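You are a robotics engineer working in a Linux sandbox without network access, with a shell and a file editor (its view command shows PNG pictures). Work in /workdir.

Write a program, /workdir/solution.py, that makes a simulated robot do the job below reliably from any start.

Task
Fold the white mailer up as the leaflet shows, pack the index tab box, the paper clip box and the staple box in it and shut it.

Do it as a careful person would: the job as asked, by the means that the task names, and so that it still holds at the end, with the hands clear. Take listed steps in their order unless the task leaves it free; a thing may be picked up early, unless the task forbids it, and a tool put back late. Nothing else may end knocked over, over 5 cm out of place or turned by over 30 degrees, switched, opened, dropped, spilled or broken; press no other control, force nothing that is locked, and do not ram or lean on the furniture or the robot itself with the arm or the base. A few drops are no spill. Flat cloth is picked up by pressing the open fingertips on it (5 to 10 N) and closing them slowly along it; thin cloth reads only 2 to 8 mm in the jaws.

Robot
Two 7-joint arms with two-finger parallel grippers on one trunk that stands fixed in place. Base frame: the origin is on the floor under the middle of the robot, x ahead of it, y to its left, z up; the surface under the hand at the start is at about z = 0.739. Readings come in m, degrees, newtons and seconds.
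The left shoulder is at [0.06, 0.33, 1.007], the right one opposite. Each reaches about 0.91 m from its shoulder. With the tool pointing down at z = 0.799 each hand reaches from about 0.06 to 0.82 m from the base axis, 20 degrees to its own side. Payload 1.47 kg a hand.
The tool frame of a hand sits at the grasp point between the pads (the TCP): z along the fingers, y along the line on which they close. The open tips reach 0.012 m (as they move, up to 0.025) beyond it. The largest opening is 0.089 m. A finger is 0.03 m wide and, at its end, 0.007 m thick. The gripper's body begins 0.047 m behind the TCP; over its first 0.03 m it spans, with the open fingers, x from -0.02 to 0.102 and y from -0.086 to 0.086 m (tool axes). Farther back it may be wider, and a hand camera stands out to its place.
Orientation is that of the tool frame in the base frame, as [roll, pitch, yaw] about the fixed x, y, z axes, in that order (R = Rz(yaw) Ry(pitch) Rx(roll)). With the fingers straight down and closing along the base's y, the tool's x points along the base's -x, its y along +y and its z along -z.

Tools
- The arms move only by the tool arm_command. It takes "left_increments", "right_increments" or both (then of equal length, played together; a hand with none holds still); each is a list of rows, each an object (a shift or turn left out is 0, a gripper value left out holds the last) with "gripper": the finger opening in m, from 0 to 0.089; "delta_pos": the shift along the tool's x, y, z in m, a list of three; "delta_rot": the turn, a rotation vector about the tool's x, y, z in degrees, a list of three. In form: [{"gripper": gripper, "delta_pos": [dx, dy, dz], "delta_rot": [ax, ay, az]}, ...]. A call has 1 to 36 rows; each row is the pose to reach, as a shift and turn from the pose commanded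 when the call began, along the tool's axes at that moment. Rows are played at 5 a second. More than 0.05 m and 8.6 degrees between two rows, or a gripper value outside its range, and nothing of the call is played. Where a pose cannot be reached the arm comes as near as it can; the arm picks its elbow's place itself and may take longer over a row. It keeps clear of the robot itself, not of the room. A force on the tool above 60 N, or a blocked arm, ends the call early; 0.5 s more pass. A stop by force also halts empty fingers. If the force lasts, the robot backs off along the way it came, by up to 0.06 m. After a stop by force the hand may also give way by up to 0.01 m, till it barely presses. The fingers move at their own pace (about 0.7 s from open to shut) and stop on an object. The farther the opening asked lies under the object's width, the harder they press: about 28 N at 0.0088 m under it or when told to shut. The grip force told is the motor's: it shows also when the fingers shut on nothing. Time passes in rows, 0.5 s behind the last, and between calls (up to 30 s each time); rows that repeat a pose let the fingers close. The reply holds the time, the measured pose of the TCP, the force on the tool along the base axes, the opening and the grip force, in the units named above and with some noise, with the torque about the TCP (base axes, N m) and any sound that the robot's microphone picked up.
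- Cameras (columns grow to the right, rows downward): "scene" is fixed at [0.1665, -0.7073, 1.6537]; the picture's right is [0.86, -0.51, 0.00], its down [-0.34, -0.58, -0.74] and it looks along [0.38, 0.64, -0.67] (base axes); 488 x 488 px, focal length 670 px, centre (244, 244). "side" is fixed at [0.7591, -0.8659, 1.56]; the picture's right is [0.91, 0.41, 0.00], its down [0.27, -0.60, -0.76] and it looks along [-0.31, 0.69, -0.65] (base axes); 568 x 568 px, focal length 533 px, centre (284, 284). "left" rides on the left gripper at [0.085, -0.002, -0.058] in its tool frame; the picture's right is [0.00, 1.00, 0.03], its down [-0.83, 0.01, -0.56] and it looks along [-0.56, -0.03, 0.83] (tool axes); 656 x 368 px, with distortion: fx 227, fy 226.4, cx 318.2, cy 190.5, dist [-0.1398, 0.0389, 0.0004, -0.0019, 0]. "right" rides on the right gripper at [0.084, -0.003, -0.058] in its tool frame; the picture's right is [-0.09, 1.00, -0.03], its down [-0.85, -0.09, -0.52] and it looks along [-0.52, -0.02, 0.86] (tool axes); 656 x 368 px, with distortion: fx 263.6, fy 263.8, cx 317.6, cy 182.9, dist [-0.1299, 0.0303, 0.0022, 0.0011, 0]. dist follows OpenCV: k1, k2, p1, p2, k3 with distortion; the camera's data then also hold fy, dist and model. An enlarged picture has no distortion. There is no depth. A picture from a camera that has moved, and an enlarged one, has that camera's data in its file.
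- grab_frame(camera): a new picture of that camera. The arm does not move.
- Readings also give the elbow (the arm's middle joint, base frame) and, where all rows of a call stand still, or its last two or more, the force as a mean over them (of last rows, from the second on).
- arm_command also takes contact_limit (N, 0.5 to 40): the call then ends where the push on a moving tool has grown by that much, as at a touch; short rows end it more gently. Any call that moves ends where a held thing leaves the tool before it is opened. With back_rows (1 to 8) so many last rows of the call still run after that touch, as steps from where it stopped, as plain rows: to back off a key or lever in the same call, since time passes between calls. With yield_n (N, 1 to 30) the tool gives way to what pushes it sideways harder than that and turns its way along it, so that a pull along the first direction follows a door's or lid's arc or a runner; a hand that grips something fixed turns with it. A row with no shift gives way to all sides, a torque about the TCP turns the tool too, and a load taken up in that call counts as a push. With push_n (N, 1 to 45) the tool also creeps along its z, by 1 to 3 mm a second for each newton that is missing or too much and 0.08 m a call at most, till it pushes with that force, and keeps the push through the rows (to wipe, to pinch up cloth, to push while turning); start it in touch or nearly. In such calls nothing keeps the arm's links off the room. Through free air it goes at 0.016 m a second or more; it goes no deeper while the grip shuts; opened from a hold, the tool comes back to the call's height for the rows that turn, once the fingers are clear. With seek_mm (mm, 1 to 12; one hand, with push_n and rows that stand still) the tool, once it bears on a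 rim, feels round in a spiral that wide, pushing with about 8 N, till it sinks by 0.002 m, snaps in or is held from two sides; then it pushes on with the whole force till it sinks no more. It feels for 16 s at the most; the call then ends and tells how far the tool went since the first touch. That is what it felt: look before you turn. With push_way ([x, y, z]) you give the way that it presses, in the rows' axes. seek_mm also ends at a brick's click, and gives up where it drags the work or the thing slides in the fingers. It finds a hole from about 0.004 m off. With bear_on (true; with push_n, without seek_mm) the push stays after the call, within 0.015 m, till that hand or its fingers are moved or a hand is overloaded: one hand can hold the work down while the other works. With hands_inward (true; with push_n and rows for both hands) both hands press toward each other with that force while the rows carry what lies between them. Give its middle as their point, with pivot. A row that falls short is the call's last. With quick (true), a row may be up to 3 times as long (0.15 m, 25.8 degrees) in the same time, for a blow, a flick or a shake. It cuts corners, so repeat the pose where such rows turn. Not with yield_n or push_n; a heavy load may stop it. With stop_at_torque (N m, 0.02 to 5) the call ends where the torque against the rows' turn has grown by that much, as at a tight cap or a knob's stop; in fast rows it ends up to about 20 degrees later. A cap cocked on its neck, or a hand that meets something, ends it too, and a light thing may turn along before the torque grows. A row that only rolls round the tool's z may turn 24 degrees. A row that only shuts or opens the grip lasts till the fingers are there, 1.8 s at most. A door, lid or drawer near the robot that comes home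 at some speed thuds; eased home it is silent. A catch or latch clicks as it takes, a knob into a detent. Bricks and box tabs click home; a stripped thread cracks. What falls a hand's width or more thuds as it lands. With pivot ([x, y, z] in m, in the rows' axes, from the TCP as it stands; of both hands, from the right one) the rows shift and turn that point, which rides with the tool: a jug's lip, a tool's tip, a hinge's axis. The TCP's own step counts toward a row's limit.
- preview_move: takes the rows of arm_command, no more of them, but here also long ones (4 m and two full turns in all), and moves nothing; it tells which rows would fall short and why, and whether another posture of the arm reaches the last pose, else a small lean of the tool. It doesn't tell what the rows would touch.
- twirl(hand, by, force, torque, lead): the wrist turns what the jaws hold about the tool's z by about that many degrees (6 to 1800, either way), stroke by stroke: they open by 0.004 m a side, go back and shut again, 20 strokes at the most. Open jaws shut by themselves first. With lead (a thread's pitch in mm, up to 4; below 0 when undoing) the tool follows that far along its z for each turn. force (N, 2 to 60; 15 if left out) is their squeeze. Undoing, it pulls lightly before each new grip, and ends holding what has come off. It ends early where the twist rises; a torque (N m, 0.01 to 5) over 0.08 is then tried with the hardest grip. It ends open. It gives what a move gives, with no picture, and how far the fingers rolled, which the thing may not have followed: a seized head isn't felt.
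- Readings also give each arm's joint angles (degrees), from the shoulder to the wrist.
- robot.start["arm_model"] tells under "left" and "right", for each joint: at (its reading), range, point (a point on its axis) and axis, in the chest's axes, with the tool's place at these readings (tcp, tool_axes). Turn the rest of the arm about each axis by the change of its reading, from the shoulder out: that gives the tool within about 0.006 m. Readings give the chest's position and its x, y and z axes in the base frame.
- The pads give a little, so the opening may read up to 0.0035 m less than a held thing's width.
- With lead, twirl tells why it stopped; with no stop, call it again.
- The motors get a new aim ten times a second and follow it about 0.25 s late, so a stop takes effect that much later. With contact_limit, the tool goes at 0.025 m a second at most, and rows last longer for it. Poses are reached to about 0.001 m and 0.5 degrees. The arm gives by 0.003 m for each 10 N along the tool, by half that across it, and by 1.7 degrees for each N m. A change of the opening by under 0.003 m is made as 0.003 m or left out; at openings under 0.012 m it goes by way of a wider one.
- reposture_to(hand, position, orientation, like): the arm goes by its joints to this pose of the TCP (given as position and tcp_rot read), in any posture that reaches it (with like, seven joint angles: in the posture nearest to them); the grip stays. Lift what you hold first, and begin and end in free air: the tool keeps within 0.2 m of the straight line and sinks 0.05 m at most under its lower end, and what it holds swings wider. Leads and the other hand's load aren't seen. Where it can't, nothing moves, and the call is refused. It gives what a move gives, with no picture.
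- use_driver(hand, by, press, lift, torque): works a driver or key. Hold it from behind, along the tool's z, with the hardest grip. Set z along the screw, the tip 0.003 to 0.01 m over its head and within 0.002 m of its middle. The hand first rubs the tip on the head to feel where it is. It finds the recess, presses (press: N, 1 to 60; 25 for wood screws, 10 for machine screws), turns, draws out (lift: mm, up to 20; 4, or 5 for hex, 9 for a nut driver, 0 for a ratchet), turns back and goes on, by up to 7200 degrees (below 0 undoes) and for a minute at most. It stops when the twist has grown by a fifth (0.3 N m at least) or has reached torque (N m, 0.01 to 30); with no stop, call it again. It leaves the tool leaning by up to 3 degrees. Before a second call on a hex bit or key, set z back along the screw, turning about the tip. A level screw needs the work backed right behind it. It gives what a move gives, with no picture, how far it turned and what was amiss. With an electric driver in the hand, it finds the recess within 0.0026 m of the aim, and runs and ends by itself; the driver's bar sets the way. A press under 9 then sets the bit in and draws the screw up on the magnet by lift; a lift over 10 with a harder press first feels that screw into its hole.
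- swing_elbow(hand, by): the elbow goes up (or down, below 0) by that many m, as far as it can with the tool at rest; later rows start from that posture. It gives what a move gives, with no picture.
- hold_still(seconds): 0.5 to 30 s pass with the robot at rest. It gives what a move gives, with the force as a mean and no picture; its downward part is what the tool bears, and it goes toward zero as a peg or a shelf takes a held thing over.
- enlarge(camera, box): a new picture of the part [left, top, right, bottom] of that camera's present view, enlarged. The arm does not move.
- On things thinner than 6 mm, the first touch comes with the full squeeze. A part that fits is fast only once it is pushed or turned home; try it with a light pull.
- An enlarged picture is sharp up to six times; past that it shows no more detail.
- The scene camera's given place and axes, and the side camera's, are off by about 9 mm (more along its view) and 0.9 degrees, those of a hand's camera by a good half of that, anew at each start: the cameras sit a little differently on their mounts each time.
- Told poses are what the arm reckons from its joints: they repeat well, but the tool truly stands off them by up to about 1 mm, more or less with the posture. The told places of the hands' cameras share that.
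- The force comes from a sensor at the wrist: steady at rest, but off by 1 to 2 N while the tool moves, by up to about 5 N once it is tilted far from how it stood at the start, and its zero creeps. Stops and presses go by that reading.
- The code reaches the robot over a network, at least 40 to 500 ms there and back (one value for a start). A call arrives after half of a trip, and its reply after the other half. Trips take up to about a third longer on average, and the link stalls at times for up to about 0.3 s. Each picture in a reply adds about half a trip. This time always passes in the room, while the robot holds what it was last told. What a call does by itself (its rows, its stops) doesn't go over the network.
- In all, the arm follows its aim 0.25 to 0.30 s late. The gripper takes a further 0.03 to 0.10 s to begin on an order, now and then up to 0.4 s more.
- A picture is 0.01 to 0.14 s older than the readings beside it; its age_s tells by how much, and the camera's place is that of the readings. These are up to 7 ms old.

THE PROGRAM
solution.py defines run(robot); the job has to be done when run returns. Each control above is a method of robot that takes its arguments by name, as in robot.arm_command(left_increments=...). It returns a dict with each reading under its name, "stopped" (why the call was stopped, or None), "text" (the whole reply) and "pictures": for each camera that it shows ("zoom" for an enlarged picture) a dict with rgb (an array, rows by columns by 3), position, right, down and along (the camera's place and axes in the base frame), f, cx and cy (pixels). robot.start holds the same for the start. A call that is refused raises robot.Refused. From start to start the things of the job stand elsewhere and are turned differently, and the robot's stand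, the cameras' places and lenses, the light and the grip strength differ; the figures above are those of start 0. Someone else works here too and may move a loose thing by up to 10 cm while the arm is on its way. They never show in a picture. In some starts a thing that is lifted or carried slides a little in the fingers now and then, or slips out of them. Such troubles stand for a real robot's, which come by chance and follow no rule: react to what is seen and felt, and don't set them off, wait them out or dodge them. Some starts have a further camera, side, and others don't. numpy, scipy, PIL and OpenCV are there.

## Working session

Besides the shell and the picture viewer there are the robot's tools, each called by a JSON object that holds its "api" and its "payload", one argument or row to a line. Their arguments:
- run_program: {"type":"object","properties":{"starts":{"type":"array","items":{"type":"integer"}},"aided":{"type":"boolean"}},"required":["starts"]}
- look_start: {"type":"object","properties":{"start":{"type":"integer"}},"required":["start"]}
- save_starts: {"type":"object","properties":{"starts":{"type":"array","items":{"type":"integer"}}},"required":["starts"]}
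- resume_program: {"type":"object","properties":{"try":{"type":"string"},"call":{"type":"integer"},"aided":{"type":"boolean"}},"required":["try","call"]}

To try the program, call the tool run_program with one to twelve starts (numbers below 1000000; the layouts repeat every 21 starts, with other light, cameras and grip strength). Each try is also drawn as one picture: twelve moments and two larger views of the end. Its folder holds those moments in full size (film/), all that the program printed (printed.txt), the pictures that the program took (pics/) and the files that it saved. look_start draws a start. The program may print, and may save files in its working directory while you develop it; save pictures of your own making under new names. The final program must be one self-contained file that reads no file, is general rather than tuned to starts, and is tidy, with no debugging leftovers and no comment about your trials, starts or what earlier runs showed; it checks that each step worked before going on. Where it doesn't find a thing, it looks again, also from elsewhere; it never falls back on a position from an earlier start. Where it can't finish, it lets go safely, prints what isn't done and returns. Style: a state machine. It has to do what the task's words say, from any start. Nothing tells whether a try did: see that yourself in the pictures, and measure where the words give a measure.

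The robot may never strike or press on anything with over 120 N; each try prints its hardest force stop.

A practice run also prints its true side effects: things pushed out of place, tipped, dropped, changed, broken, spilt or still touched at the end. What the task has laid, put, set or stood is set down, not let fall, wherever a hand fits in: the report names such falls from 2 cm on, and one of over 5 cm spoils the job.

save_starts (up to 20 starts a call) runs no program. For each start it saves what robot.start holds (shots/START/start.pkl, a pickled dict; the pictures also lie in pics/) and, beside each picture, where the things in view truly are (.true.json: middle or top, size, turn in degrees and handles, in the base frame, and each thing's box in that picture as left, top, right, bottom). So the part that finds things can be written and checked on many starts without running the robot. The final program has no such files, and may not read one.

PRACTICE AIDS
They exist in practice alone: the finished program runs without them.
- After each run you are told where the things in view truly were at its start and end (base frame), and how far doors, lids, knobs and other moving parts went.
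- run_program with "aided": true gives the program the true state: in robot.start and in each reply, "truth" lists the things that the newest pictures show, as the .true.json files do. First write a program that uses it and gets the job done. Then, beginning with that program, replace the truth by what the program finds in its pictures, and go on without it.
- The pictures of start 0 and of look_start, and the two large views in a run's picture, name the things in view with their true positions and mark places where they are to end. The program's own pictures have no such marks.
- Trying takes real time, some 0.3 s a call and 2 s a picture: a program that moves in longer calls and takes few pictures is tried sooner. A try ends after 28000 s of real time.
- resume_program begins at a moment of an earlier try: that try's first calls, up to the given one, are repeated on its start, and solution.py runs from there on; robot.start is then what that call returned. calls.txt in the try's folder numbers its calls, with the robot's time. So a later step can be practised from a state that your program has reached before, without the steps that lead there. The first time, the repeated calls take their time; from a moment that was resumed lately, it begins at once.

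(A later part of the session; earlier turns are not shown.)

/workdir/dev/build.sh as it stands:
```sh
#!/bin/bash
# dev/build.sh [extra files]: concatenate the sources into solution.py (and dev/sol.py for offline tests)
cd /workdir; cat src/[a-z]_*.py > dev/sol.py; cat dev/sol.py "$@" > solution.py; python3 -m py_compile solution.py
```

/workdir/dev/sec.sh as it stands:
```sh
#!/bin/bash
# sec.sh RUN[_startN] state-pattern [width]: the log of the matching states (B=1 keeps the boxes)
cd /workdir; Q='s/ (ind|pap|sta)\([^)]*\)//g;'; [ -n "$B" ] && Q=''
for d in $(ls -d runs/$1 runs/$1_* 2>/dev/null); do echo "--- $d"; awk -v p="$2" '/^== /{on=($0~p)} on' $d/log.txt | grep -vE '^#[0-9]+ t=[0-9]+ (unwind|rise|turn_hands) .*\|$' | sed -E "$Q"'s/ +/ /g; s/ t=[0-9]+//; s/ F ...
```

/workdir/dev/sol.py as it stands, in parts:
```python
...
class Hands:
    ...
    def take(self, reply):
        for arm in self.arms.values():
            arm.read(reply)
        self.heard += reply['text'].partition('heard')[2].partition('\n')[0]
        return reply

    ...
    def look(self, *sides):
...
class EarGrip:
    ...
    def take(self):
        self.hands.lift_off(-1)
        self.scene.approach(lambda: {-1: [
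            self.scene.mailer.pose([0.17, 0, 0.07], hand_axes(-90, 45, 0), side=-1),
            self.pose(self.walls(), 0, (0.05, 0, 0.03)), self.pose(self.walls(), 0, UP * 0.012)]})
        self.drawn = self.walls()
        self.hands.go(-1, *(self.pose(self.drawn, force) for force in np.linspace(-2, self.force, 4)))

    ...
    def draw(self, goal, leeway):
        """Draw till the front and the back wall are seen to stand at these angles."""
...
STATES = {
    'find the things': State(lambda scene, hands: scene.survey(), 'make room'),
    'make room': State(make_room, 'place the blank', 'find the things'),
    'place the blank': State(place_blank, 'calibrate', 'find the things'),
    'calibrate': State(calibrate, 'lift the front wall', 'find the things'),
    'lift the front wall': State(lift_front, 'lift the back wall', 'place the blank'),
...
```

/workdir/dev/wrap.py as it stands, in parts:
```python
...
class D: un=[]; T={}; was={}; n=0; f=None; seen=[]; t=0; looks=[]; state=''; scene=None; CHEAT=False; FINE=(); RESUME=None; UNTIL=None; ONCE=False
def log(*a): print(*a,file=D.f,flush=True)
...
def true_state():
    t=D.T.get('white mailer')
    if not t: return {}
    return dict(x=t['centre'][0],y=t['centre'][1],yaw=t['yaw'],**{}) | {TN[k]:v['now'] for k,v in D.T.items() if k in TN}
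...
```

{"api": "run_program", "payload": {
  "starts": [149,163,157,165,82,76],
  "aided": true
}}

```text
start 149: the program ran to its end; ended at 621 s after 380 calls; force stops 0; side effects: none; picture: runs/101_start149/film.png
truly, at the start (base frame, m): white mailer middle [0.675, 0.019, 0.75], turned 116.0 degrees; index tab box middle [0.771, -0.277, 0.757], turned -175.0 degrees; white mailer inside top [0.672, 0.018, 0.752], turned 116.0 degrees; paper clip box middle [0.654, 0.344, 0.758], turned 121.0 degrees; staple box middle [0.622, -0.222, 0.757], turned -146.0 degrees; white mailer right lid wing middle [0.475, 0.039, 0.75], turned to 0.0 degrees (shut 90.0, open 0.0); white mailer right back ear middle [0.549, 0.084, 0.75], turned to 0.0 degrees (shut 90.0, open 0.0); white mailer tuck flap middle [0.449, -0.092, 0.75], turned to -0.0 degrees (shut 90.0, open 0.0); white mailer right inner wall middle [0.588, 0.196, 0.75], turned to 0.0 degrees (shut 90.0, open 0.0); white mailer right wall top middle [0.604, 0.165, 0.75], turned to 0.0 degrees (shut 90.0, open 0.0); white mailer left lid wing middle [0.568, -0.151, 0.75], turned to 0.0 degrees (shut 90.0, open 0.0); white mailer lid middle [0.522, -0.056, 0.75], turned to -0.0 degrees (shut 90.0, open 0.0); white mailer right outer wall middle [0.62, 0.132, 0.75], turned to -0.0 degrees (shut 90.0, open 0.0); white mailer back wall middle [0.598, -0.019, 0.75], turned to -0.0 degrees (shut 90.0, open 0.0); white mailer left back ear middle [0.649, -0.12, 0.75], turned to 0.0 degrees (shut 90.0, open 0.0); white mailer right front ear middle [0.701, 0.159, 0.75], turned to -0.0 degrees (shut 90.0, open 0.0)
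truly, at the end (base frame, m): white mailer middle [0.533, -0.009, 0.751], turned 90.0 degrees; index tab box middle [0.7, -0.319, 0.757], turned -178.0 degrees; white mailer inside top [0.529, -0.009, 0.752], turned 90.0 degrees; paper clip box middle [0.654, 0.344, 0.758], turned 121.0 degrees; staple box middle [0.619, -0.429, 0.757], turned -167.0 degrees; white mailer left wall top middle [0.533, -0.099, 0.815], turned to 94.9 degrees (shut 90.0, open 0.0); white mailer right wall top middle [0.534, 0.082, 0.815], turned to 93.6 degrees (shut 90.0, open 0.0); white mailer right lid wing middle [0.485, 0.098, 0.868], turned to 0.8 degrees (shut 90.0, open 0.0); white mailer left lid wing middle [0.484, -0.114, 0.868], turned to 0.8 degrees (shut 90.0, open 0.0); white mailer left inner wall middle [0.533, -0.096, 0.783], turned to 85.4 degrees (shut 90.0, open 0.0); white mailer left outer wall middle [0.533, -0.102, 0.783], turned to 89.6 degrees (shut 90.0, open 0.0); white mailer left front ear middle [0.564, -0.099, 0.782], turned to 89.5 degrees (shut 90.0, open 0.0); white mailer right outer wall middle [0.534, 0.085, 0.783], turned to 89.6 degrees (shut 90.0, open 0.0); white mailer right inner wall middle [0.534, 0.078, 0.783], turned to 85.8 degrees (shut 90.0, open 0.0); white mailer right front ear middle [0.564, 0.081, 0.782], turned to 89.5 degrees (shut 90.0, open 0.0); white mailer left back ear middle [0.503, -0.099, 0.782], turned to 89.5 degrees (shut 90.0, open 0.0)
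truly, parts that move: white mailer right lid wing turns from 90 (shut) to 0 (open) degrees: 0 at the start, 0 to 1.5 on the way, 0.8 at the end; white mailer right back ear turns from 90 (shut) to 0 (open) degrees: 0 at the start, -17.3 to 168.9 on the way, 89.5 at the end; white mailer tuck flap turns from 90 (shut) to 0 (open) degrees: -0 at the start, -0 to -0 on the way, 0 at the end; white mailer right inner wall turns from 90 (shut) to 0 (open) degrees: 0 at the start, 0 to 109.2 on the way, 85.8 at the end; white mailer right wall top turns from 90 (shut) to 0 (open) degrees: 0 at the start, 0 to 99.3 on the way, 93.6 at the end; white mailer left lid wing turns from 90 (shut) to 0 (open) degrees: 0 at the start, 0 to 3.5 on the way, 0.8 at the end; white mailer lid turns from 90 (shut) to 0 (open) degrees: -0 at the start, -0 to 23.7 on the way, 7.4 at the end; white mailer right outer wall turns from 90 (shut) to 0 (open) degrees: -0 at the start, -0.1 to 90.4 on the way, 89.6 at the end

start 163: the program ran to its end; ended at 591 s after 394 calls; force stops 0; side effects: none; picture: runs/101_start163/film.png
truly, at the start (base frame, m): white mailer middle [0.547, 0.064, 0.747], turned 75.0 degrees; index tab box middle [0.861, -0.062, 0.754], turned -39.0 degrees; white mailer inside top [0.543, 0.065, 0.749], turned 75.0 degrees; paper clip box middle [0.587, 0.354, 0.754], turned 56.0 degrees; staple box middle [0.793, -0.363, 0.754], turned -168.0 degrees; white mailer left inner wall middle [0.495, -0.126, 0.747], turned to 0.0 degrees (shut 90.0, open 0.0); white mailer left wall top middle [0.504, -0.092, 0.747], turned to 0.0 degrees (shut 90.0, open 0.0); white mailer right lid wing middle [0.409, 0.211, 0.747], turned to 0.0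 degrees (shut 90.0, open 0.0); white mailer right back ear middle [0.495, 0.196, 0.747], turned to 0.0 degrees (shut 90.0, open 0.0); white mailer left outer wall middle [0.514, -0.058, 0.747], turned to -0.0 degrees (shut 90.0, open 0.0); white mailer lid middle [0.381, 0.109, 0.747], turned to -0.0 degrees (shut 90.0, open 0.0); white mailer back wall middle [0.463, 0.087, 0.747], turned to -0.0 degrees (shut 90.0, open 0.0); white mailer left back ear middle [0.435, -0.023, 0.747], turned to 0.0 degrees (shut 90.0, open 0.0); white mailer tuck flap middle [0.303, 0.131, 0.747], turned to -0.0 degrees (shut 90.0, open 0.0); white mailer left front ear middle [0.599, -0.068, 0.747], turned to -0.0 degrees (shut 90.0, open 0.0); white mailer right outer wall middle [0.58, 0.185, 0.747], turned to -0.0 degrees (shut 90.0, open 0.0)
truly, at the end (base frame, m): white mailer middle [0.633, 0.063, 0.792], turned 106.0 degrees; index tab box middle [0.701, -0.242, 0.754], turned -54.0 degrees; white mailer inside top [0.629, 0.062, 0.79], turned 106.0 degrees; paper clip box middle [0.59, 0.39, 0.754], turned 60.0 degrees; staple box middle [0.701, -0.39, 0.754], turned -170.0 degrees; white mailer left inner wall middle [0.687, -0.127, 0.793], turned to -0.0 degrees (shut 90.0, open 0.0); white mailer left wall top middle [0.678, -0.093, 0.793], turned to 0.0 degrees (shut 90.0, open 0.0); white mailer left back ear middle [0.604, -0.057, 0.765], turned to 45.9 degrees (shut 90.0, open 0.0); white mailer left outer wall middle [0.668, -0.059, 0.792], turned to 0.3 degrees (shut 90.0, open 0.0); white mailer left front ear middle [0.655, -0.034, 0.848], turned to 67.1 degrees (shut 90.0, open 0.0); white mailer left lid wing middle [0.521, -0.08, 0.752], turned to 1.1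 degrees (shut 90.0, open 0.0); white mailer right front ear middle [0.6, 0.147, 0.847], turned to 88.9 degrees (shut 90.0, open 0.0); white mailer right inner wall middle [0.569, 0.247, 0.799], turned to 18.3 degrees (shut 90.0, open 0.0); white mailer right wall top middle [0.588, 0.218, 0.792], turned to 2.3 degrees (shut 90.0, open 0.0); white mailer right outer wall middle [0.598, 0.184, 0.792], turned to -0.0 degrees (shut 90.0, open 0.0); white mailer back wall middle [0.572, 0.045, 0.747], turned to 55.5 degrees (shut 90.0, open 0.0)
truly, parts that move: white mailer left inner wall turns from 90 (shut) to 0 (open) degrees: 0 at the start, 0 to 0 on the way, -0 at the end; white mailer left wall top turns from 90 (shut) to 0 (open) degrees: 0 at the start, 0 to 0.6 on the way, 0 at the end; white mailer right lid wing turns from 90 (shut) to 0 (open) degrees: 0 at the start, 0 to 1.5 on the way, 1.4 at the end; white mailer right back ear turns from 90 (shut) to 0 (open) degrees: 0 at the start, -4 to 166.5 on the way, 85.8 at the end; white mailer left outer wall turns from 90 (shut) to 0 (open) degrees: -0 at the start, -0.1 to 7.2 on the way, 0.3 at the end; white mailer lid turns from 90 (shut) to 0 (open) degrees: -0 at the start, -0 to 12.9 on the way, 5.6 at the end; white mailer back wall turns from 90 (shut) to 0 (open) degrees: -0 at the start, -0 to 138.7 on the way, 55.5 at the end; white mailer left back ear turns from 90 (shut) to 0 (open) degrees: 0 at the start, -1.4 to 168.1 on the way, 45.9 at the end
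Could not lock the first side: the mailer is not seen as it should be.
Could not lock the first side: the mailer is not seen as it should be.
Could not lock the first side: the mailer is not seen as it should be.
Not done: lock the first side, lock the other side, place the tray, pack the index tab box, pack the paper clip box, pack the staple box, fold the wings, fold the tuck flap, tuck the flap in, press the lid home.

start 157: the program ran to its end; ended at 597 s after 396 calls; force stops 0; side effects: none; picture: runs/101_start157/film.png
truly, at the start (base frame, m): white mailer middle [0.519, 0.037, 0.746], turned 1.0 degrees; index tab box middle [0.798, -0.237, 0.753], turned -95.0 degrees; white mailer inside top [0.519, 0.041, 0.748], turned 1.0 degrees; paper clip box middle [0.622, 0.343, 0.754], turned 101.0 degrees; staple box middle [0.659, -0.111, 0.753], turned 19.0 degrees; white mailer left front ear middle [0.407, -0.051, 0.746], turned to -0.0 degrees (shut 90.0, open 0.0); white mailer front wall middle [0.521, -0.05, 0.746], turned to 0.0 degrees (shut 90.0, open 0.0); white mailer left lid wing middle [0.408, 0.205, 0.746], turned to 0.0 degrees (shut 90.0, open 0.0); white mailer left back ear middle [0.403, 0.119, 0.746], turned to 0.0 degrees (shut 90.0, open 0.0); white mailer lid middle [0.514, 0.208, 0.746], turned to -0.0 degrees (shut 90.0, open 0.0); white mailer back wall middle [0.516, 0.123, 0.746], turned to -0.0 degrees (shut 90.0, open 0.0); white mailer left outer wall middle [0.393, 0.033, 0.746], turned to -0.0 degrees (shut 90.0, open 0.0); white mailer tuck flap middle [0.512, 0.289, 0.746], turned to -0.0 degrees (shut 90.0, open 0.0); white mailer left wall top middle [0.357, 0.032, 0.746], turned to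 0.0 degrees (shut 90.0, open 0.0); white mailer left inner wall middle [0.322, 0.032, 0.746], turned to 0.0 degrees (shut 90.0, open 0.0); white mailer right front ear middle [0.635, -0.046, 0.746], turned to -0.0 degrees (shut 90.0, open 0.0)
truly, at the end (base frame, m): white mailer middle [0.522, -0.006, 0.746], turned 84.0 degrees; index tab box middle [0.7, -0.24, 0.753], turned -94.0 degrees; white mailer inside top [0.518, -0.005, 0.748], turned 84.0 degrees; paper clip box middle [0.66, 0.38, 0.754], turned 104.0 degrees; staple box middle [0.659, -0.369, 0.753], turned -5.0 degrees; white mailer left wall top middle [0.513, -0.095, 0.811], turned to 93.8 degrees (shut 90.0, open 0.0); white mailer right wall top middle [0.531, 0.084, 0.811], turned to 93.7 degrees (shut 90.0, open 0.0); white mailer right lid wing middle [0.485, 0.104, 0.863], turned to 1.4 degrees (shut 90.0, open 0.0); white mailer left lid wing middle [0.464, -0.106, 0.863], turned to 1.0 degrees (shut 90.0, open 0.0); white mailer left inner wall middle [0.514, -0.092, 0.779], turned to 85.6 degrees (shut 90.0, open 0.0); white mailer left front ear middle [0.543, -0.098, 0.778], turned to 89.5 degrees (shut 90.0, open 0.0); white mailer left outer wall middle [0.513, -0.099, 0.779], turned to 89.6 degrees (shut 90.0, open 0.0); white mailer right outer wall middle [0.531, 0.087, 0.779], turned to 89.6 degrees (shut 90.0, open 0.0); white mailer right inner wall middle [0.53, 0.08, 0.779], turned to 85.7 degrees (shut 90.0, open 0.0); white mailer right front ear middle [0.561, 0.081, 0.778], turned to 89.5 degrees (shut 90.0, open 0.0); white mailer left back ear middle [0.483, -0.092, 0.778], turned to 89.5 degrees (shut 90.0, open 0.0)
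truly, parts that move: white mailer left front ear turns from 90 (shut) to 0 (open) degrees: -0 at the start, -2.6 to 172 on the way, 89.5 at the end; white mailer front wall turns from 90 (shut) to 0 (open) degrees: 0 at the start, 0 to 139.3 on the way, 87.7 at the end; white mailer left lid wing turns from 90 (shut) to 0 (open) degrees: 0 at the start, 0 to 4.2 on the way, 1 at the end; white mailer left back ear turns from 90 (shut) to 0 (open) degrees: 0 at the start, -1 to 168.2 on the way, 89.5 at the end; white mailer lid turns from 90 (shut) to 0 (open) degrees: -0 at the start, -0 to 23.7 on the way, 7.8 at the end; white mailer back wall turns from 90 (shut) to 0 (open) degrees: -0 at the start, -0 to 140.1 on the way, 87.7 at the end; white mailer left outer wall turns from 90 (shut) to 0 (open) degrees: -0 at the start, -0.1 to 90.5 on the way, 89.6 at the end; white mailer tuck flap turns from 90 (shut) to 0 (open) degrees: -0 at the start, -0 to -0 on the way, 0 at the end

start 165: the program ran to its end; ended at 636 s after 433 calls; force stops 0; side effects: none; picture: runs/101_start165/film.png
truly, at the start (base frame, m): white mailer middle [0.523, 0.182, 0.747], turned -171.0 degrees; index tab box middle [0.872, 0.098, 0.753], turned -167.0 degrees; white mailer inside top [0.524, 0.178, 0.749], turned -171.0 degrees; paper clip box middle [0.6, 0.485, 0.753], turned 138.0 degrees; staple box middle [0.596, -0.186, 0.754], turned 119.0 degrees; white mailer right lid wing middle [0.444, -0.004, 0.747], turned to 0.0 degrees (shut 90.0, open 0.0); white mailer tuck flap middle [0.561, -0.068, 0.747], turned to -0.0 degrees (shut 90.0, open 0.0); white mailer lid middle [0.549, 0.012, 0.747], turned to -0.0 degrees (shut 90.0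, open 0.0); white mailer right back ear middle [0.423, 0.081, 0.747], turned to 0.0 degrees (shut 90.0, open 0.0); white mailer back wall middle [0.536, 0.096, 0.747], turned to -0.0 degrees (shut 90.0, open 0.0); white mailer left lid wing middle [0.653, 0.028, 0.747], turned to 0.0 degrees (shut 90.0, open 0.0); white mailer right front ear middle [0.398, 0.249, 0.747], turned to -0.0 degrees (shut 90.0, open 0.0); white mailer right outer wall middle [0.399, 0.163, 0.747], turned to -0.0 degrees (shut 90.0, open 0.0); white mailer right wall top middle [0.363, 0.158, 0.747], turned to 0.0 degrees (shut 90.0, open 0.0); white mailer right inner wall middle [0.328, 0.152, 0.747], turned to 0.0 degrees (shut 90.0, open 0.0); white mailer front wall middle [0.51, 0.267, 0.747], turned to 0.0 degrees (shut 90.0, open 0.0)
truly, at the end (base frame, m): white mailer middle [0.543, -0.002, 0.747], turned 90.0 degrees; index tab box middle [0.49, 0.399, 0.753], turned -142.0 degrees; white mailer inside top [0.539, -0.002, 0.749], turned 90.0 degrees; paper clip box middle [0.6, 0.485, 0.753], turned 138.0 degrees; staple box middle [0.67, -0.29, 0.754], turned 107.0 degrees; white mailer left wall top middle [0.543, -0.092, 0.812], turned to 93.8 degrees (shut 90.0, open 0.0); white mailer right wall top middle [0.542, 0.088, 0.812], turned to 93.4 degrees (shut 90.0, open 0.0); white mailer right lid wing middle [0.494, 0.104, 0.864], turned to -0.4 degrees (shut 90.0, open 0.0); white mailer left lid wing middle [0.496, -0.108, 0.864], turned to 0.8 degrees (shut 90.0, open 0.0); white mailer left inner wall middle [0.543, -0.088, 0.78], turned to 85.6 degrees (shut 90.0, open 0.0); white mailer left outer wall middle [0.543, -0.095, 0.78], turned to 89.6 degrees (shut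 90.0, open 0.0); white mailer left front ear middle [0.573, -0.092, 0.778], turned to 89.5 degrees (shut 90.0, open 0.0); white mailer right outer wall middle [0.542, 0.092, 0.78], turned to 89.6 degrees (shut 90.0, open 0.0); white mailer right inner wall middle [0.542, 0.085, 0.78], turned to 86.0 degrees (shut 90.0, open 0.0); white mailer right front ear middle [0.573, 0.088, 0.778], turned to 89.5 degrees (shut 90.0, open 0.0); white mailer left back ear middle [0.513, -0.092, 0.778], turned to 89.5 degrees (shut 90.0, open 0.0)
truly, parts that move: white mailer right lid wing turns from 90 (shut) to 0 (open) degrees: 0 at the start, -0.4 to 1.5 on the way, -0.4 at the end; white mailer tuck flap turns from 90 (shut) to 0 (open) degrees: -0 at the start, -0 to -0 on the way, -0 at the end; white mailer lid turns from 90 (shut) to 0 (open) degrees: -0 at the start, -0 to 26.7 on the way, 7.9 at the end; white mailer right back ear turns from 90 (shut) to 0 (open) degrees: 0 at the start, -5.1 to 168.4 on the way, 90 at the end; white mailer back wall turns from 90 (shut) to 0 (open) degrees: -0 at the start, -0 to 139.8 on the way, 87.7 at the end; white mailer left lid wing turns from 90 (shut) to 0 (open) degrees: 0 at the start, 0 to 2.8 on the way, 0.8 at the end; white mailer right front ear turns from 90 (shut) to 0 (open) degrees: -0 at the start, -4.6 to 172 on the way, 89.5 at the end; white mailer right outer wall turns from 90 (shut) to 0 (open) degrees: -0 at the start, -0.1 to 90.4 on the way, 89.6 at the end
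Could not lift the back wall: it has slipped off the finger.

start 82: the program ran to its end; ended at 563 s after 392 calls; force stops 0; side effects: none; picture: runs/101_start82/film.png
truly, at the start (base frame, m): white mailer middle [0.518, -0.089, 0.75], turned -105.0 degrees; index tab box middle [0.602, -0.426, 0.757], turned -107.0 degrees; white mailer inside top [0.522, -0.09, 0.752], turned -105.0 degrees; paper clip box middle [0.849, -0.23, 0.757], turned 19.0 degrees; staple box middle [0.559, 0.209, 0.757], turned 7.0 degrees; white mailer left front ear middle [0.466, 0.043, 0.75], turned to -0.0 degrees (shut 90.0, open 0.0); white mailer left outer wall middle [0.551, 0.033, 0.75], turned to -0.0 degrees (shut 90.0, open 0.0); white mailer left wall top middle [0.56, 0.067, 0.75], turned to 0.0 degrees (shut 90.0, open 0.0); white mailer front wall middle [0.435, -0.066, 0.75], turned to 0.0 degrees (shut 90.0, open 0.0); white mailer left inner wall middle [0.57, 0.101, 0.75], turned to 0.0 degrees (shut 90.0, open 0.0); white mailer left back ear middle [0.63, -0.001, 0.75], turned to 0.0 degrees (shut 90.0, open 0.0); white mailer right inner wall middle [0.466, -0.279, 0.75], turned to 0.0 degrees (shut 90.0, open 0.0); white mailer right wall top middle [0.475, -0.245, 0.75], turned to 0.0 degrees (shut 90.0, open 0.0); white mailer right outer wall middle [0.485, -0.21, 0.75], turned to -0.0 degrees (shut 90.0, open 0.0); white mailer back wall middle [0.602, -0.111, 0.75], turned to -0.0 degrees (shut 90.0, open 0.0); white mailer right front ear middle [0.406, -0.176, 0.75], turned to -0.0 degrees (shut 90.0, open 0.0)
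truly, at the end (base frame, m): white mailer middle [0.537, -0.006, 0.75], turned 88.0 degrees; index tab box middle [0.602, -0.426, 0.757], turned -107.0 degrees; white mailer inside top [0.533, -0.005, 0.752], turned 88.0 degrees; paper clip box middle [0.659, -0.57, 0.757], turned -4.0 degrees; staple box middle [0.6, 0.3, 0.757], turned 17.0 degrees; white mailer left wall top middle [0.534, -0.096, 0.815], turned to 93.8 degrees (shut 90.0, open 0.0); white mailer right wall top middle [0.539, 0.085, 0.815], turned to 93.8 degrees (shut 90.0, open 0.0); white mailer right lid wing middle [0.485, 0.102, 0.868], turned to 1.3 degrees (shut 90.0, open 0.0); white mailer left lid wing middle [0.48, -0.11, 0.868], turned to 4.8 degrees (shut 90.0, open 0.0); white mailer left inner wall middle [0.534, -0.092, 0.783], turned to 85.6 degrees (shut 90.0, open 0.0); white mailer left outer wall middle [0.534, -0.099, 0.783], turned to 89.6 degrees (shut 90.0, open 0.0); white mailer left front ear middle [0.564, -0.097, 0.782], turned to 89.5 degrees (shut 90.0, open 0.0); white mailer right outer wall middle [0.539, 0.088, 0.783], turned to 89.6 degrees (shut 90.0, open 0.0); white mailer right inner wall middle [0.539, 0.081, 0.783], turned to 85.5 degrees (shut 90.0, open 0.0); white mailer right front ear middle [0.57, 0.084, 0.782], turned to 89.5 degrees (shut 90.0, open 0.0); white mailer left back ear middle [0.504, -0.095, 0.782], turned to 89.5 degrees (shut 90.0, open 0.0)
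truly, parts that move: white mailer left front ear turns from 90 (shut) to 0 (open) degrees: -0 at the start, -2.7 to 172 on the way, 89.5 at the end; white mailer left outer wall turns from 90 (shut) to 0 (open) degrees: -0 at the start, -0.1 to 90.4 on the way, 89.6 at the end; white mailer left wall top turns from 90 (shut) to 0 (open) degrees: 0 at the start, 0 to 99.3 on the way, 93.8 at the end; white mailer front wall turns from 90 (shut) to 0 (open) degrees: 0 at the start, 0 to 139.2 on the way, 87.7 at the end; white mailer left inner wall turns from 90 (shut) to 0 (open) degrees: 0 at the start, 0 to 108.9 on the way, 85.6 at the end; white mailer left back ear turns from 90 (shut) to 0 (open) degrees: 0 at the start, -3 to 169.4 on the way, 89.5 at the end; white mailer right inner wall turns from 90 (shut) to 0 (open) degrees: 0 at the start, 0 to 107.6 on the way, 85.5 at the end; white mailer right wall top turns from 90 (shut) to 0 (open) degrees: 0 at the start, 0 to 98.8 on the way, 93.8 at the end

start 76: the program ran to its end; ended at 589 s after 364 calls; force stops 0; side effects: none; picture: runs/101_start76/film.png
truly, at the start (base frame, m): white mailer middle [0.62, -0.024, 0.74], turned 144.0 degrees; index tab box middle [0.562, 0.354, 0.746], turned -103.0 degrees; white mailer inside top [0.618, -0.028, 0.742], turned 144.0 degrees; paper clip box middle [0.707, -0.211, 0.747], turned -171.0 degrees; staple box middle [0.611, -0.335, 0.747], turned -94.0 degrees; white mailer tuck flap middle [0.473, -0.23, 0.74], turned to -0.0 degrees (shut 90.0, open 0.0); white mailer left lid wing middle [0.607, -0.225, 0.74], turned to 0.0 degrees (shut 90.0, open 0.0); white mailer lid middle [0.52, -0.164, 0.74], turned to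 -0.0 degrees (shut 90.0, open 0.0); white mailer left back ear middle [0.663, -0.16, 0.74], turned to 0.0 degrees (shut 90.0, open 0.0); white mailer back wall middle [0.57, -0.095, 0.74], turned to -0.0 degrees (shut 90.0, open 0.0); white mailer right lid wing middle [0.434, -0.102, 0.74], turned to 0.0 degrees (shut 90.0, open 0.0); white mailer right inner wall middle [0.46, 0.09, 0.74], turned to 0.0 degrees (shut 90.0, open 0.0); white mailer right wall top middle [0.489, 0.07, 0.74], turned to 0.0 degrees (shut 90.0, open 0.0); white mailer right back ear middle [0.478, -0.027, 0.74], turned to 0.0 degrees (shut 90.0, open 0.0); white mailer right outer wall middle [0.518, 0.049, 0.74], turned to -0.0 degrees (shut 90.0, open 0.0); white mailer right front ear middle [0.577, 0.111, 0.74], turned to -0.0 degrees (shut 90.0, open 0.0)
truly, at the end (base frame, m): white mailer middle [0.532, -0.007, 0.74], turned 90.0 degrees; index tab box middle [0.562, 0.354, 0.746], turned -103.0 degrees; white mailer inside top [0.528, -0.007, 0.742], turned 90.0 degrees; paper clip box middle [0.701, -0.44, 0.747], turned 168.0 degrees; staple box middle [0.561, -0.429, 0.747], turned -104.0 degrees; white mailer left wall top middle [0.532, -0.098, 0.805], turned to 93.7 degrees (shut 90.0, open 0.0); white mailer right wall top middle [0.533, 0.083, 0.805], turned to 93.8 degrees (shut 90.0, open 0.0); white mailer right lid wing middle [0.481, 0.099, 0.858], turned to 1.4 degrees (shut 90.0, open 0.0); white mailer left lid wing middle [0.479, -0.113, 0.858], turned to 1.1 degrees (shut 90.0, open 0.0); white mailer left inner wall middle [0.532, -0.094, 0.773], turned to 85.6 degrees (shut 90.0, open 0.0); white mailer left outer wall middle [0.532, -0.101, 0.773], turned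 to 89.6 degrees (shut 90.0, open 0.0); white mailer left front ear middle [0.562, -0.098, 0.772], turned to 89.5 degrees (shut 90.0, open 0.0); white mailer right outer wall middle [0.533, 0.086, 0.773], turned to 89.6 degrees (shut 90.0, open 0.0); white mailer right inner wall middle [0.533, 0.079, 0.773], turned to 85.6 degrees (shut 90.0, open 0.0); white mailer right front ear middle [0.563, 0.083, 0.772], turned to 89.5 degrees (shut 90.0, open 0.0); white mailer left back ear middle [0.501, -0.097, 0.772], turned to 89.5 degrees (shut 90.0, open 0.0)
truly, parts that move: white mailer tuck flap turns from 90 (shut) to 0 (open) degrees: -0 at the start, -0 to -0 on the way, 0 at the end; white mailer left lid wing turns from 90 (shut) to 0 (open) degrees: 0 at the start, 0 to 2.6 on the way, 1.1 at the end; white mailer lid turns from 90 (shut) to 0 (open) degrees: -0 at the start, -0 to 16.3 on the way, 2.9 at the end; white mailer left back ear turns from 90 (shut) to 0 (open) degrees: 0 at the start, -0.8 to 169 on the way, 89.5 at the end; white mailer back wall turns from 90 (shut) to 0 (open) degrees: -0 at the start, -0 to 140.7 on the way, 87.7 at the end; white mailer right lid wing turns from 90 (shut) to 0 (open) degrees: 0 at the start, 0 to 1.5 on the way, 1.4 at the end; white mailer right inner wall turns from 90 (shut) to 0 (open) degrees: 0 at the start, 0 to 110.5 on the way, 85.6 at the end; white mailer right wall top turns from 90 (shut) to 0 (open) degrees: 0 at the start, 0 to 98 on the way, 93.8 at the end
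```

```bash
cd /workdir && cat > dev/draw.sh <<'EOF'
#!/bin/bash
# dev/draw.sh RUN: one line per start on the first side
for d in /workdir/runs/$1_*; do echo "-- ${d##*/}"; awk '/^== /{on=($0~"lock the first"); if(on)n++} on&&n==1' $d/log.txt | grep -E '^#[0-9]+ t=[0-9]+ (draw|raise_side|fold_rim|roll_side|pinch_side|lock_side|lift_off)|check front' | sed -E 's/^#[0-9]+ t=[0-9]+ //; s/ (ind|pap|sta)\([^)]*\)//g; s/ L\([^|]*(left the tool)[^|]*\|/ STOP/; s/ L\([^|]*(click)[^|]*\|/ CLICK/; s/ L\([^|]*\|//; s/ R\([^)]*\)//; s/ o[0-9.]+//; s/ (i\+|o\+|w.|lid|.e\+|x|yaw)=-?[0-9]+//g; s/_side//; s/ \|//; s#/[0-9]+##g; s/front/f/; s/back/b/; s/ +/ /g' | grep -E '=|F\(|CLICK|STOP' | tr '\n' ';' | cut -c1-${2:-600}; echo; done
EOF
chmod +x dev/draw.sh; dev/draw.sh 101; dev/sec.sh 101_start163 'fold the.*wall|ears|lock the first' | grep -vE 'feel_desk|pry' | head -75
```

```text
-- 101_start149
lift_off F(-0 -0 -0) ;draw F(-0 -2 23) b=65; check f=67 b=65;draw F(-1 -1 22) b=77 be-=96 fe-=94 f=77; check f=77 b=78;raise r+=6; check f=78 b=78;draw F(-2 -2 20) ; check f=86 b=86;draw F(-1 -0 20) be-=99 fe-=97; check f=87 b=88;fold_rim r+=36 be-=96 fe-=95;fold_rim r+=97;fold_rim r+=59 b=90;roll f=88;roll r+=79;roll STOP r+=98 be-=101 fe-=99 f=86;roll F(-1 0 19) fe-=97;roll be-=98 fe-=95;roll STOP;roll F(1 -2 13) be-=101 fe-=97;pinch f=88;pinch r+=87;pinch r+=84;pinch r+=78;pinch r+=76;pinch r+=72;pinch r+=75;pinch r+=77;lock r+=78;lock CLICK r+=95;lift_off F(-0 -0 -0) be-=93 fe-=91;

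-- 101_start157
lift_off F(1 -1 1) ;draw F(0 -3 27) b=63; check f=66 b=62;draw F(-1 -1 23) fe-=93 f=77 be-=89 b=78; check f=78 b=77;draw F(-0 -2 22) f=79 b=81; check f=80 b=80;raise r+=6; check f=81 b=82;draw F(-0 -3 18) ; check f=87 b=87;fold_rim fe-=96 be-=92 r+=29;fold_rim r+=98;fold_rim b=88 r+=49;roll f=87;roll r+=80;roll fe-=98 r+=99;roll STOP y=-10 fe-=102 be-=97;roll F(2 -2 19) be-=99;pinch fe-=100 be-=96 r+=72;pinch CLICK fe-=98 be-=94 r+=81;lock r+=95;lift_off F(1 -1 2) y=-4 fe-=90 be-=87;

-- 101_start163
lift_off F(-0 -0 -1) ;draw F(-1 -1 24) ; check f=68 b=59;draw F(-1 -0 13) y=-1 b=87 be-=70 fe-=74; check f=88 b=86;draw F(0 0 3) y=34 o-=7 be-=36 fe-=44 r+=-0;

-- 101_start165
lift_off F(-1 -0 1) ;draw F(-2 -3 26) b=64; check f=68 b=63;draw F(-3 -1 22) b=80 f=79 fe-=92 be-=90; check f=79 b=79;raise r+=6; check f=80 b=80;draw F(-4 -1 21) ; check f=86 b=85;draw F(-4 -1 21) ; check f=86 b=86;draw F(-4 -1 21) be-=92; check f=88 b=88;fold_rim r+=31 fe-=95;fold_rim r+=93;fold_rim b=89 r+=49;roll f=88;roll r+=78;roll y=-7 r+=99 fe-=97 be-=93;pinch y=-5 r+=70 f=90 fe-=93 be-=89;pinch r+=80;lock CLICK r+=94;lift_off F(-1 -1 2) y=-3 fe-=89 be-=87;

-- 101_start76
lift_off F(0 0 1) ;draw F(-1 -0 26) b=63; check f=64 b=62;draw F(-1 -1 23) be-=92 b=78 f=77 fe-=95; check f=77 b=78;raise be-=90 r+=6 fe-=93; check f=79 b=80;draw F(-2 -1 20) ; check f=85 b=85;draw F(-2 -1 19) fe-=95; check f=88 b=88;fold_rim be-=92 r+=31 fe-=97;fold_rim r+=97;fold_rim b=89 r+=48;roll f=88;roll r+=80;roll STOP be-=96 r+=98 f=86 fe-=100;roll F(0 -0 19) fe-=99;roll be-=92 f=88 fe-=96;roll STOP be-=95 f=86 fe-=99;roll F(0 0 17) be-=97 fe-=101;pinch r+=70;pinch r+=80;pinch CLICK be-=96 fe-=99;lock r+=95;lift_off F(0 0 1) be-=88 fe-=90;

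-- 101_start82
lift_off F(-0 -1 -2) ;draw F(-1 -4 24) ; check f=66 b=60;draw F(-1 -3 19) fe-=93 f=79 be-=90 b=78; check f=79 b=78;raise be-=88 r+=6; check f=80 b=80;draw F(-2 -3 18) fe-=94 be-=92; check f=86 b=85;draw F(-1 -3 16) ; check f=87 b=87;fold_rim fe-=98 be-=95 r+=30;fold_rim fe-=100 be-=96 r+=97;fold_rim r+=49 b=88;roll f=87;roll r+=82;roll y=-12 fe-=102 r+=99;pinch r+=72;pinch CLICK r+=81;lock r+=95;lock fe-=100;lift_off F(0 -2 -1) y=-8 fe-=89 be-=88;

--- runs/101_start163
== fold the back wall call 224
#225 approach L(147.9 0.3 26.6)
 look28 0.83 err(-0.3 0.2 0.7) 
#228 hold_down L(146.0 -0.0 6.6)
#229 bear_down L(146.3 -0.3 5.9) F(-3 2 42)
#230 lift_off R(-143.0 -0.8 35.4)
#231 hold_side_panel R(-210.1 -69.7 118.8)
#232 sweep_wall R(111.5 221.8 9.3)
#233 sweep_wall R(21.6 12.2 34.0) F(-2 5 16) | x=542 y=-5 yaw=90 be+=-4 lid=8 back=139
#234 sweep_wall R(111.4 113.5 133.4) | be+=-1 back=68
#235 sweep_wall R(111.9 113.7 233.5)
#236 fold_back R(-29.0 -135.8 120.7)
 look29 0.71 err(-1.1 -2.5 -0.5) front=12/19 fe-=-21/0 be-=8/-1
 check back=69/68 lid=7/8
== fold the front wall call 238
#239 sweep_wall R(30.2 -134.0 8.2)
#240 sweep_wall R(29.5 -18.3 35.9) F(-2 -5 12) | x=535 yaw=88 fe+=-4 front=138
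#241 sweep_wall R(30.5 -83.9 51.6) | fe+=-1 front=72
#242 sweep_wall R(30.0 -83.8 96.6)
#243 fold_front R(-208.5 -70.7 120.7)
 look30 0.81 err(0.5 -0.1 0.3) be-=-9/-1 w-=-6/1
 check front=71/72
== fold the first ears call 245
#246 approach R(-144.4 -95.3 19.4)
 look31 0.80 err(0.4 0.8 0.3) 
#249 fold_ears R(-85.2 -18.8 22.1) F(-2 0 0) | x=530 yaw=86 fe-=123 front=75
 look32 0.78 err(0.4 2.3 0.8) 
#252 fold_ears R(-54.8 -36.9 11.8) | fe-=172 front=67
#253 fold_ears R(-130.3 0.6 64.6) | fe-=89
#254 approach R(-145.3 95.6 20.0)
 look33 0.85 err(0.4 1.3 0.1) fe-=108/89
#257 fold_ears R(-84.9 17.8 22.0) F(-2 0 1) | x=540 yaw=90 back=70 be-=128
 look34 0.83 err(-0.0 -0.1 -0.2) tuck=7/0
#260 fold_ears R(-55.1 38.0 11.7) | back=59 be-=168
#261 fold_ears R(-131.0 -0.1 64.6) | be-=87
#262 fold_ears R(-210.0 -70.3 120.1)
 look35 0.84 err(-0.1 -0.3 0.6) 
 check front=67/67 back=58/59 fe-=89/89 be-=86/87
== fold the other ears call 264
#265 approach R(-146.3 -0.7 26.7)
 look36 0.80 err(-0.2 0.4 0.6) be+=3/-1
#268 hold_down R(-145.6 -0.1 6.3)
#269 bear_down R(-145.8 -0.0 6.3) F(2 2 42)
#270 lift_off L(142.8 2.1 34.3)
#271 hold_side_panel L(210.1 -69.9 119.2)
#272 approach L(145.1 -95.2 19.9)
 look37 0.75 err(0.7 0.5 -0.3) lid=13/8 be+=3/-1 w+=-3/1
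#275 fold_ears L(84.6 -19.0 22.6) F(2 -0 -0) | x=533 y=-7 yaw=92 fe+=124 front=74
 look38 0.75 err(0.1 2.1 0.0) lid=13/8 tuck=5/0 be+=3/-1 w+=-3/1
#278 fold_ears L(55.0 -36.7 12.3) | fe+=172 front=68
#279 fold_ears L(130.5 0.5 64.9) | fe+=89
#280 approach L(145.2 95.5 20.3)
 look39 0.81 err(-0.1 1.6 -0.1) fe+=125/89
#283 fold_ears L(85.0 17.7 22.7) F(2 -0 -0) | x=543 yaw=89 be+=124
 look40 0.72 err(0.6 0.7 -0.0) back=70/59 fe+=115/89
#286 fold_ears L(55.0 38.0 12.5) | be+=166
#287 fold_ears L(129.6 0.1 65.1) | be+=86
#288 fold_ears L(210.1 -70.3 119.4)
 look41 0.78 err(0.5 1.2 -0.1) 
 check front=67/67 back=58/59 fe+=89/89 be+=86/86
== lock the first side call 290
#291 approach L(209.2 -25.3 22.8) o60.3
 look42 0.83 err(0.4 0.0 -0.0) w-=5/1
 look43 0.83 err(-0.3 -0.1 -0.2) w-=6/1
 check i+=19/16
#309 lift_off R(-140.5 1.4 34.9) | x=540
#310 approach R(-78.1 4.3 93.6) o76.8
 look44 0.79 err(0.2 0.2 -0.2) w-=6/1
#313 draw R(-77.4 4.5 79.6) F(-1 -1 24) o76.5
 look45 0.81 err(-0.1 0.1 -0.3) w-=6/1
 check front=68/67 back=59/61
#316 draw R(-76.4 2.2 70.2) F(-1 -0 13) o51.3 | y=-1 back=87 be-=70 fe-=74
 look46 0.73 err(0.6 -0.4 0.6) front=88/67
 check front=88/67 back=86/87
```

```bash
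cd /workdir && for d in runs/101_* runs/100_start157 runs/100_start165; do echo -n "${d##*/}: "; grep -E 'sweep_wall|fold_ears' $d/log.txt | grep -E '(front|back)=[0-9]{2,3}' | sed -E 's/^#[0-9]+ (t=[0-9]+) (.)[a-z_]* [^|]*\|/\2/; s/ (ind|pap|sta)\([^)]*\)//g; s/ (lid|x|y|yaw|w.)=-?[0-9]+//g; s/ .e.=-[0-9]+//g; s/ +/ /g' | tr '\n' ';' | cut -c1-420; echo; done
```

```text
101_start149: s back=145;s back=72;s front=144;s front=75;f fe-=172 front=69;f back=62 be-=171;f fe+=110 front=77;f fe+=172 front=67;

101_start157: s back=140;s back=69;s front=139;s front=73;f fe-=114 front=75;f fe-=172 front=68;f be-=168 back=60;f front=74 fe+=112;f front=68 fe+=172;

101_start163: s back=139;s back=68;s front=138;s front=72;f fe-=123 front=75;f fe-=172 front=67;f back=70 be-=128;f back=59 be-=168;f fe+=124 front=74;f fe+=172 front=68;

101_start165: s back=140;s back=70;s front=139;s front=73;f front=75 fe-=112;f front=67 fe-=172;f back=62 be-=168;f fe+=115 front=76;f fe+=172 front=68;

101_start76: s back=141;s back=70;s front=140;s front=73;f front=75 fe-=112;f front=68 fe-=172;f be-=169 back=61;f fe+=112 front=75;f fe+=172 front=65;

101_start82: s back=140;s back=69;s front=139;s front=72;f fe-=115 front=75;f fe-=172 front=68;f be-=169 back=60;f front=66;f front=76 fe+=118;f front=67 fe+=172;

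100_start157: s back=139;s back=142;s back=76;s front=138;s front=142;s front=78;f fe-=172 front=72;f be-=172 back=65;

100_start165: s back=138;s back=142;s back=76;s front=137;s front=141;s front=77;f front=71 fe-=172;f back=66 be-=172;
```

```bash
cd /workdir && cat > /tmp/exp.py <<'EOF'
def _exp(scene,hands):
    go=hands.go
    for wall,T in (('back',10),('front',3),('front',10),('front',30),('back',30)):
        def go2(side,*poses,**k):
            r=go(side,*poses,**k)
            if k.get('step')==0.04: log('dwell',T); hands.take(hands.robot.hold_still(seconds=T)); hands.look(1,-1); go(side,poses[-1])
            return r
        hands.go=go2
        try: (fold_back if wall=='back' else fold_front)(scene,hands)
        except Failure as e: log(e)
        hands.take(hands.robot.hold_still(seconds=20)); hands.look(1,-1); log('after 20 s',true_state()['front'],true_state()['back'])
        if wall=='front' and T==30: break
    raise KeyboardInterrupt
STATES['fold the back wall']=STATES['fold the back wall']._replace(action=_exp)
D.RESUME=('101_start163','fold the back wall'); D.ONCE=True
EOF
dev/build.sh dev/wrap.py /tmp/exp.py
```

```text
(no output)
```

{"api": "resume_program", "payload": {
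  "try": "101_start163",
  "call": 224,
  "aided": true
}}

```text
start 163: the program ran to its end; ended at 500 s after 63 calls; force stops 0; side effects: starter box right side is still touched; starter box right roll is still touched; picture: runs/102_start163/film.png
truly, at the start (base frame, m): white mailer middle [0.547, 0.064, 0.747], turned 75.0 degrees; index tab box middle [0.861, -0.062, 0.754], turned -39.0 degrees; white mailer inside top [0.543, 0.065, 0.749], turned 75.0 degrees; paper clip box middle [0.587, 0.354, 0.754], turned 56.0 degrees; staple box middle [0.793, -0.363, 0.754], turned -168.0 degrees; white mailer left inner wall middle [0.495, -0.126, 0.747], turned to 0.0 degrees (shut 90.0, open 0.0); white mailer left wall top middle [0.504, -0.092, 0.747], turned to 0.0 degrees (shut 90.0, open 0.0); white mailer right lid wing middle [0.409, 0.211, 0.747], turned to 0.0 degrees (shut 90.0, open 0.0); white mailer right back ear middle [0.495, 0.196, 0.747], turned to 0.0 degrees (shut 90.0, open 0.0); white mailer left outer wall middle [0.514, -0.058, 0.747], turned to -0.0 degrees (shut 90.0, open 0.0); white mailer lid middle [0.381, 0.109, 0.747], turned to -0.0 degrees (shut 90.0, open 0.0); white mailer back wall middle [0.463, 0.087, 0.747], turned to -0.0 degrees (shut 90.0, open 0.0); white mailer left back ear middle [0.435, -0.023, 0.747], turned to 0.0 degrees (shut 90.0, open 0.0); white mailer tuck flap middle [0.303, 0.131, 0.747], turned to -0.0 degrees (shut 90.0, open 0.0); white mailer left front ear middle [0.599, -0.068, 0.747], turned to -0.0 degrees (shut 90.0, open 0.0); white mailer right outer wall middle [0.58, 0.185, 0.747], turned to -0.0 degrees (shut 90.0, open 0.0)
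truly, at the end (base frame, m): white mailer middle [0.526, -0.005, 0.747], turned 86.0 degrees; index tab box middle [0.701, -0.242, 0.754], turned -54.0 degrees; white mailer inside top [0.522, -0.005, 0.749], turned 86.0 degrees; paper clip box middle [0.59, 0.39, 0.754], turned 60.0 degrees; staple box middle [0.701, -0.39, 0.754], turned -170.0 degrees; white mailer right wall top middle [0.538, 0.157, 0.747], turned to 0.3 degrees (shut 90.0, open 0.0); white mailer right inner wall middle [0.541, 0.192, 0.747], turned to 0.0 degrees (shut 90.0, open 0.0); white mailer right outer wall middle [0.535, 0.121, 0.747], turned to -0.1 degrees (shut 90.0, open 0.0); white mailer right back ear middle [0.477, 0.113, 0.778], turned to -0.6 degrees (shut 90.0, open 0.0); white mailer right front ear middle [0.593, 0.104, 0.778], turned to -6.5 degrees (shut 90.0, open 0.0); white mailer right lid wing middle [0.473, 0.105, 0.864], turned to 1.4 degrees (shut 90.0, open 0.0); white mailer left front ear middle [0.577, -0.122, 0.778], turned to -6.5 degrees (shut 90.0, open 0.0); white mailer left inner wall middle [0.512, -0.201, 0.747], turned to -0.0 degrees (shut 90.0, open 0.0); white mailer left wall top middle [0.515, -0.166, 0.747], turned to 0.1 degrees (shut 90.0, open 0.0); white mailer front wall middle [0.582, -0.009, 0.779], turned to 86.4 degrees (shut 90.0, open 0.0); white mailer back wall middle [0.469, -0.001, 0.78], turned to 83.1 degrees (shut 90.0, open 0.0)
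truly, parts that move: white mailer left inner wall turns from 90 (shut) to 0 (open) degrees: 0 at the start, 0 to 0 on the way, -0 at the end; white mailer left wall top turns from 90 (shut) to 0 (open) degrees: 0 at the start, 0 to 0.5 on the way, 0.1 at the end; white mailer right lid wing turns from 90 (shut) to 0 (open) degrees: 0 at the start, 0 to 1.5 on the way, 1.4 at the end; white mailer right back ear turns from 90 (shut) to 0 (open) degrees: 0 at the start, -11.3 to 0.1 on the way, -0.6 at the end; white mailer left outer wall turns from 90 (shut) to 0 (open) degrees: -0 at the start, -0.1 to -0 on the way, 0 at the end; white mailer lid turns from 90 (shut) to 0 (open) degrees: -0 at the start, -0 to 12.9 on the way, 7.1 at the end; white mailer back wall turns from 90 (shut) to 0 (open) degrees: -0 at the start, -0 to 142.2 on the way, 83.1 at the end; white mailer left back ear turns from 90 (shut) to 0 (open) degrees: 0 at the start, -11.1 to 0 on the way, -0.6 at the end
```

```bash
cd /workdir && sed -E 's/ (ind|pap|sta)\([^)]*\)//g' runs/102_start163/log.txt | grep -E 'dwell|after|front=|back=' | cut -c1-150
```

```text
#225 t=291 approach L(147.2 0.1 26.7) F(-0 -0 -1)  | x=534 y=-7 yaw=88 front=19
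#232 t=303 sweep_wall R(112.5 221.1 7.9) F(-0 0 -0)  | lid=4 back=8
#233 t=308 go2 R(22.7 13.1 35.1) F(-2 5 16)  | x=540 yaw=90 be-=-2 be+=-4 lid=8 back=139
dwell 10
#234 t=318 go2  | be-=-11 be+=-11 back=142
#238 t=322 go2 R(111.8 114.6 131.8) F(-0 0 -0)  | be+=-1 back=84
  check back=84/84 lid=7/7
after 20 s 18.9 83.7
#247 t=354 go2 R(29.8 -17.6 36.0) F(-0 -5 10)  | x=532 yaw=88 fe+=-4 front=138
dwell 3
#251 t=359 go2 R(30.0 -16.5 35.0) F(-0 -4 10)  | front=140
#252 t=361 go2 R(29.9 -84.0 51.8) F(-0 0 -0)  | fe-=-1 fe+=-1 front=80
  check front=84/80
after 20 s 80.5 83.2
#261 t=394 go2 R(29.7 -18.2 36.4) F(-1 -5 13)  | x=530 y=-5 fe+=-4 front=139
dwell 10
#262 t=405 go2  | fe-=-10 fe+=-11 front=142
#266 t=408 go2 R(30.0 -83.7 48.8) F(-0 0 -1)  | fe-=-1 fe+=-1 front=85
  check front=86/85
after 20 s 84.6 83.2
#275 t=440 go2 R(29.3 -18.8 37.2) F(-2 -6 13)  | x=527 yaw=86 fe+=-4 front=139
dwell 30
#276 t=471 go2  | fe-=-18 be-=-1 fe+=-18 front=145
#280 t=474 go2 R(29.2 -83.7 48.4) F(-0 -0 -0)  | fe-=-6 fe+=-6 front=86
  check front=86/86
after 20 s 86.4 83.1
```

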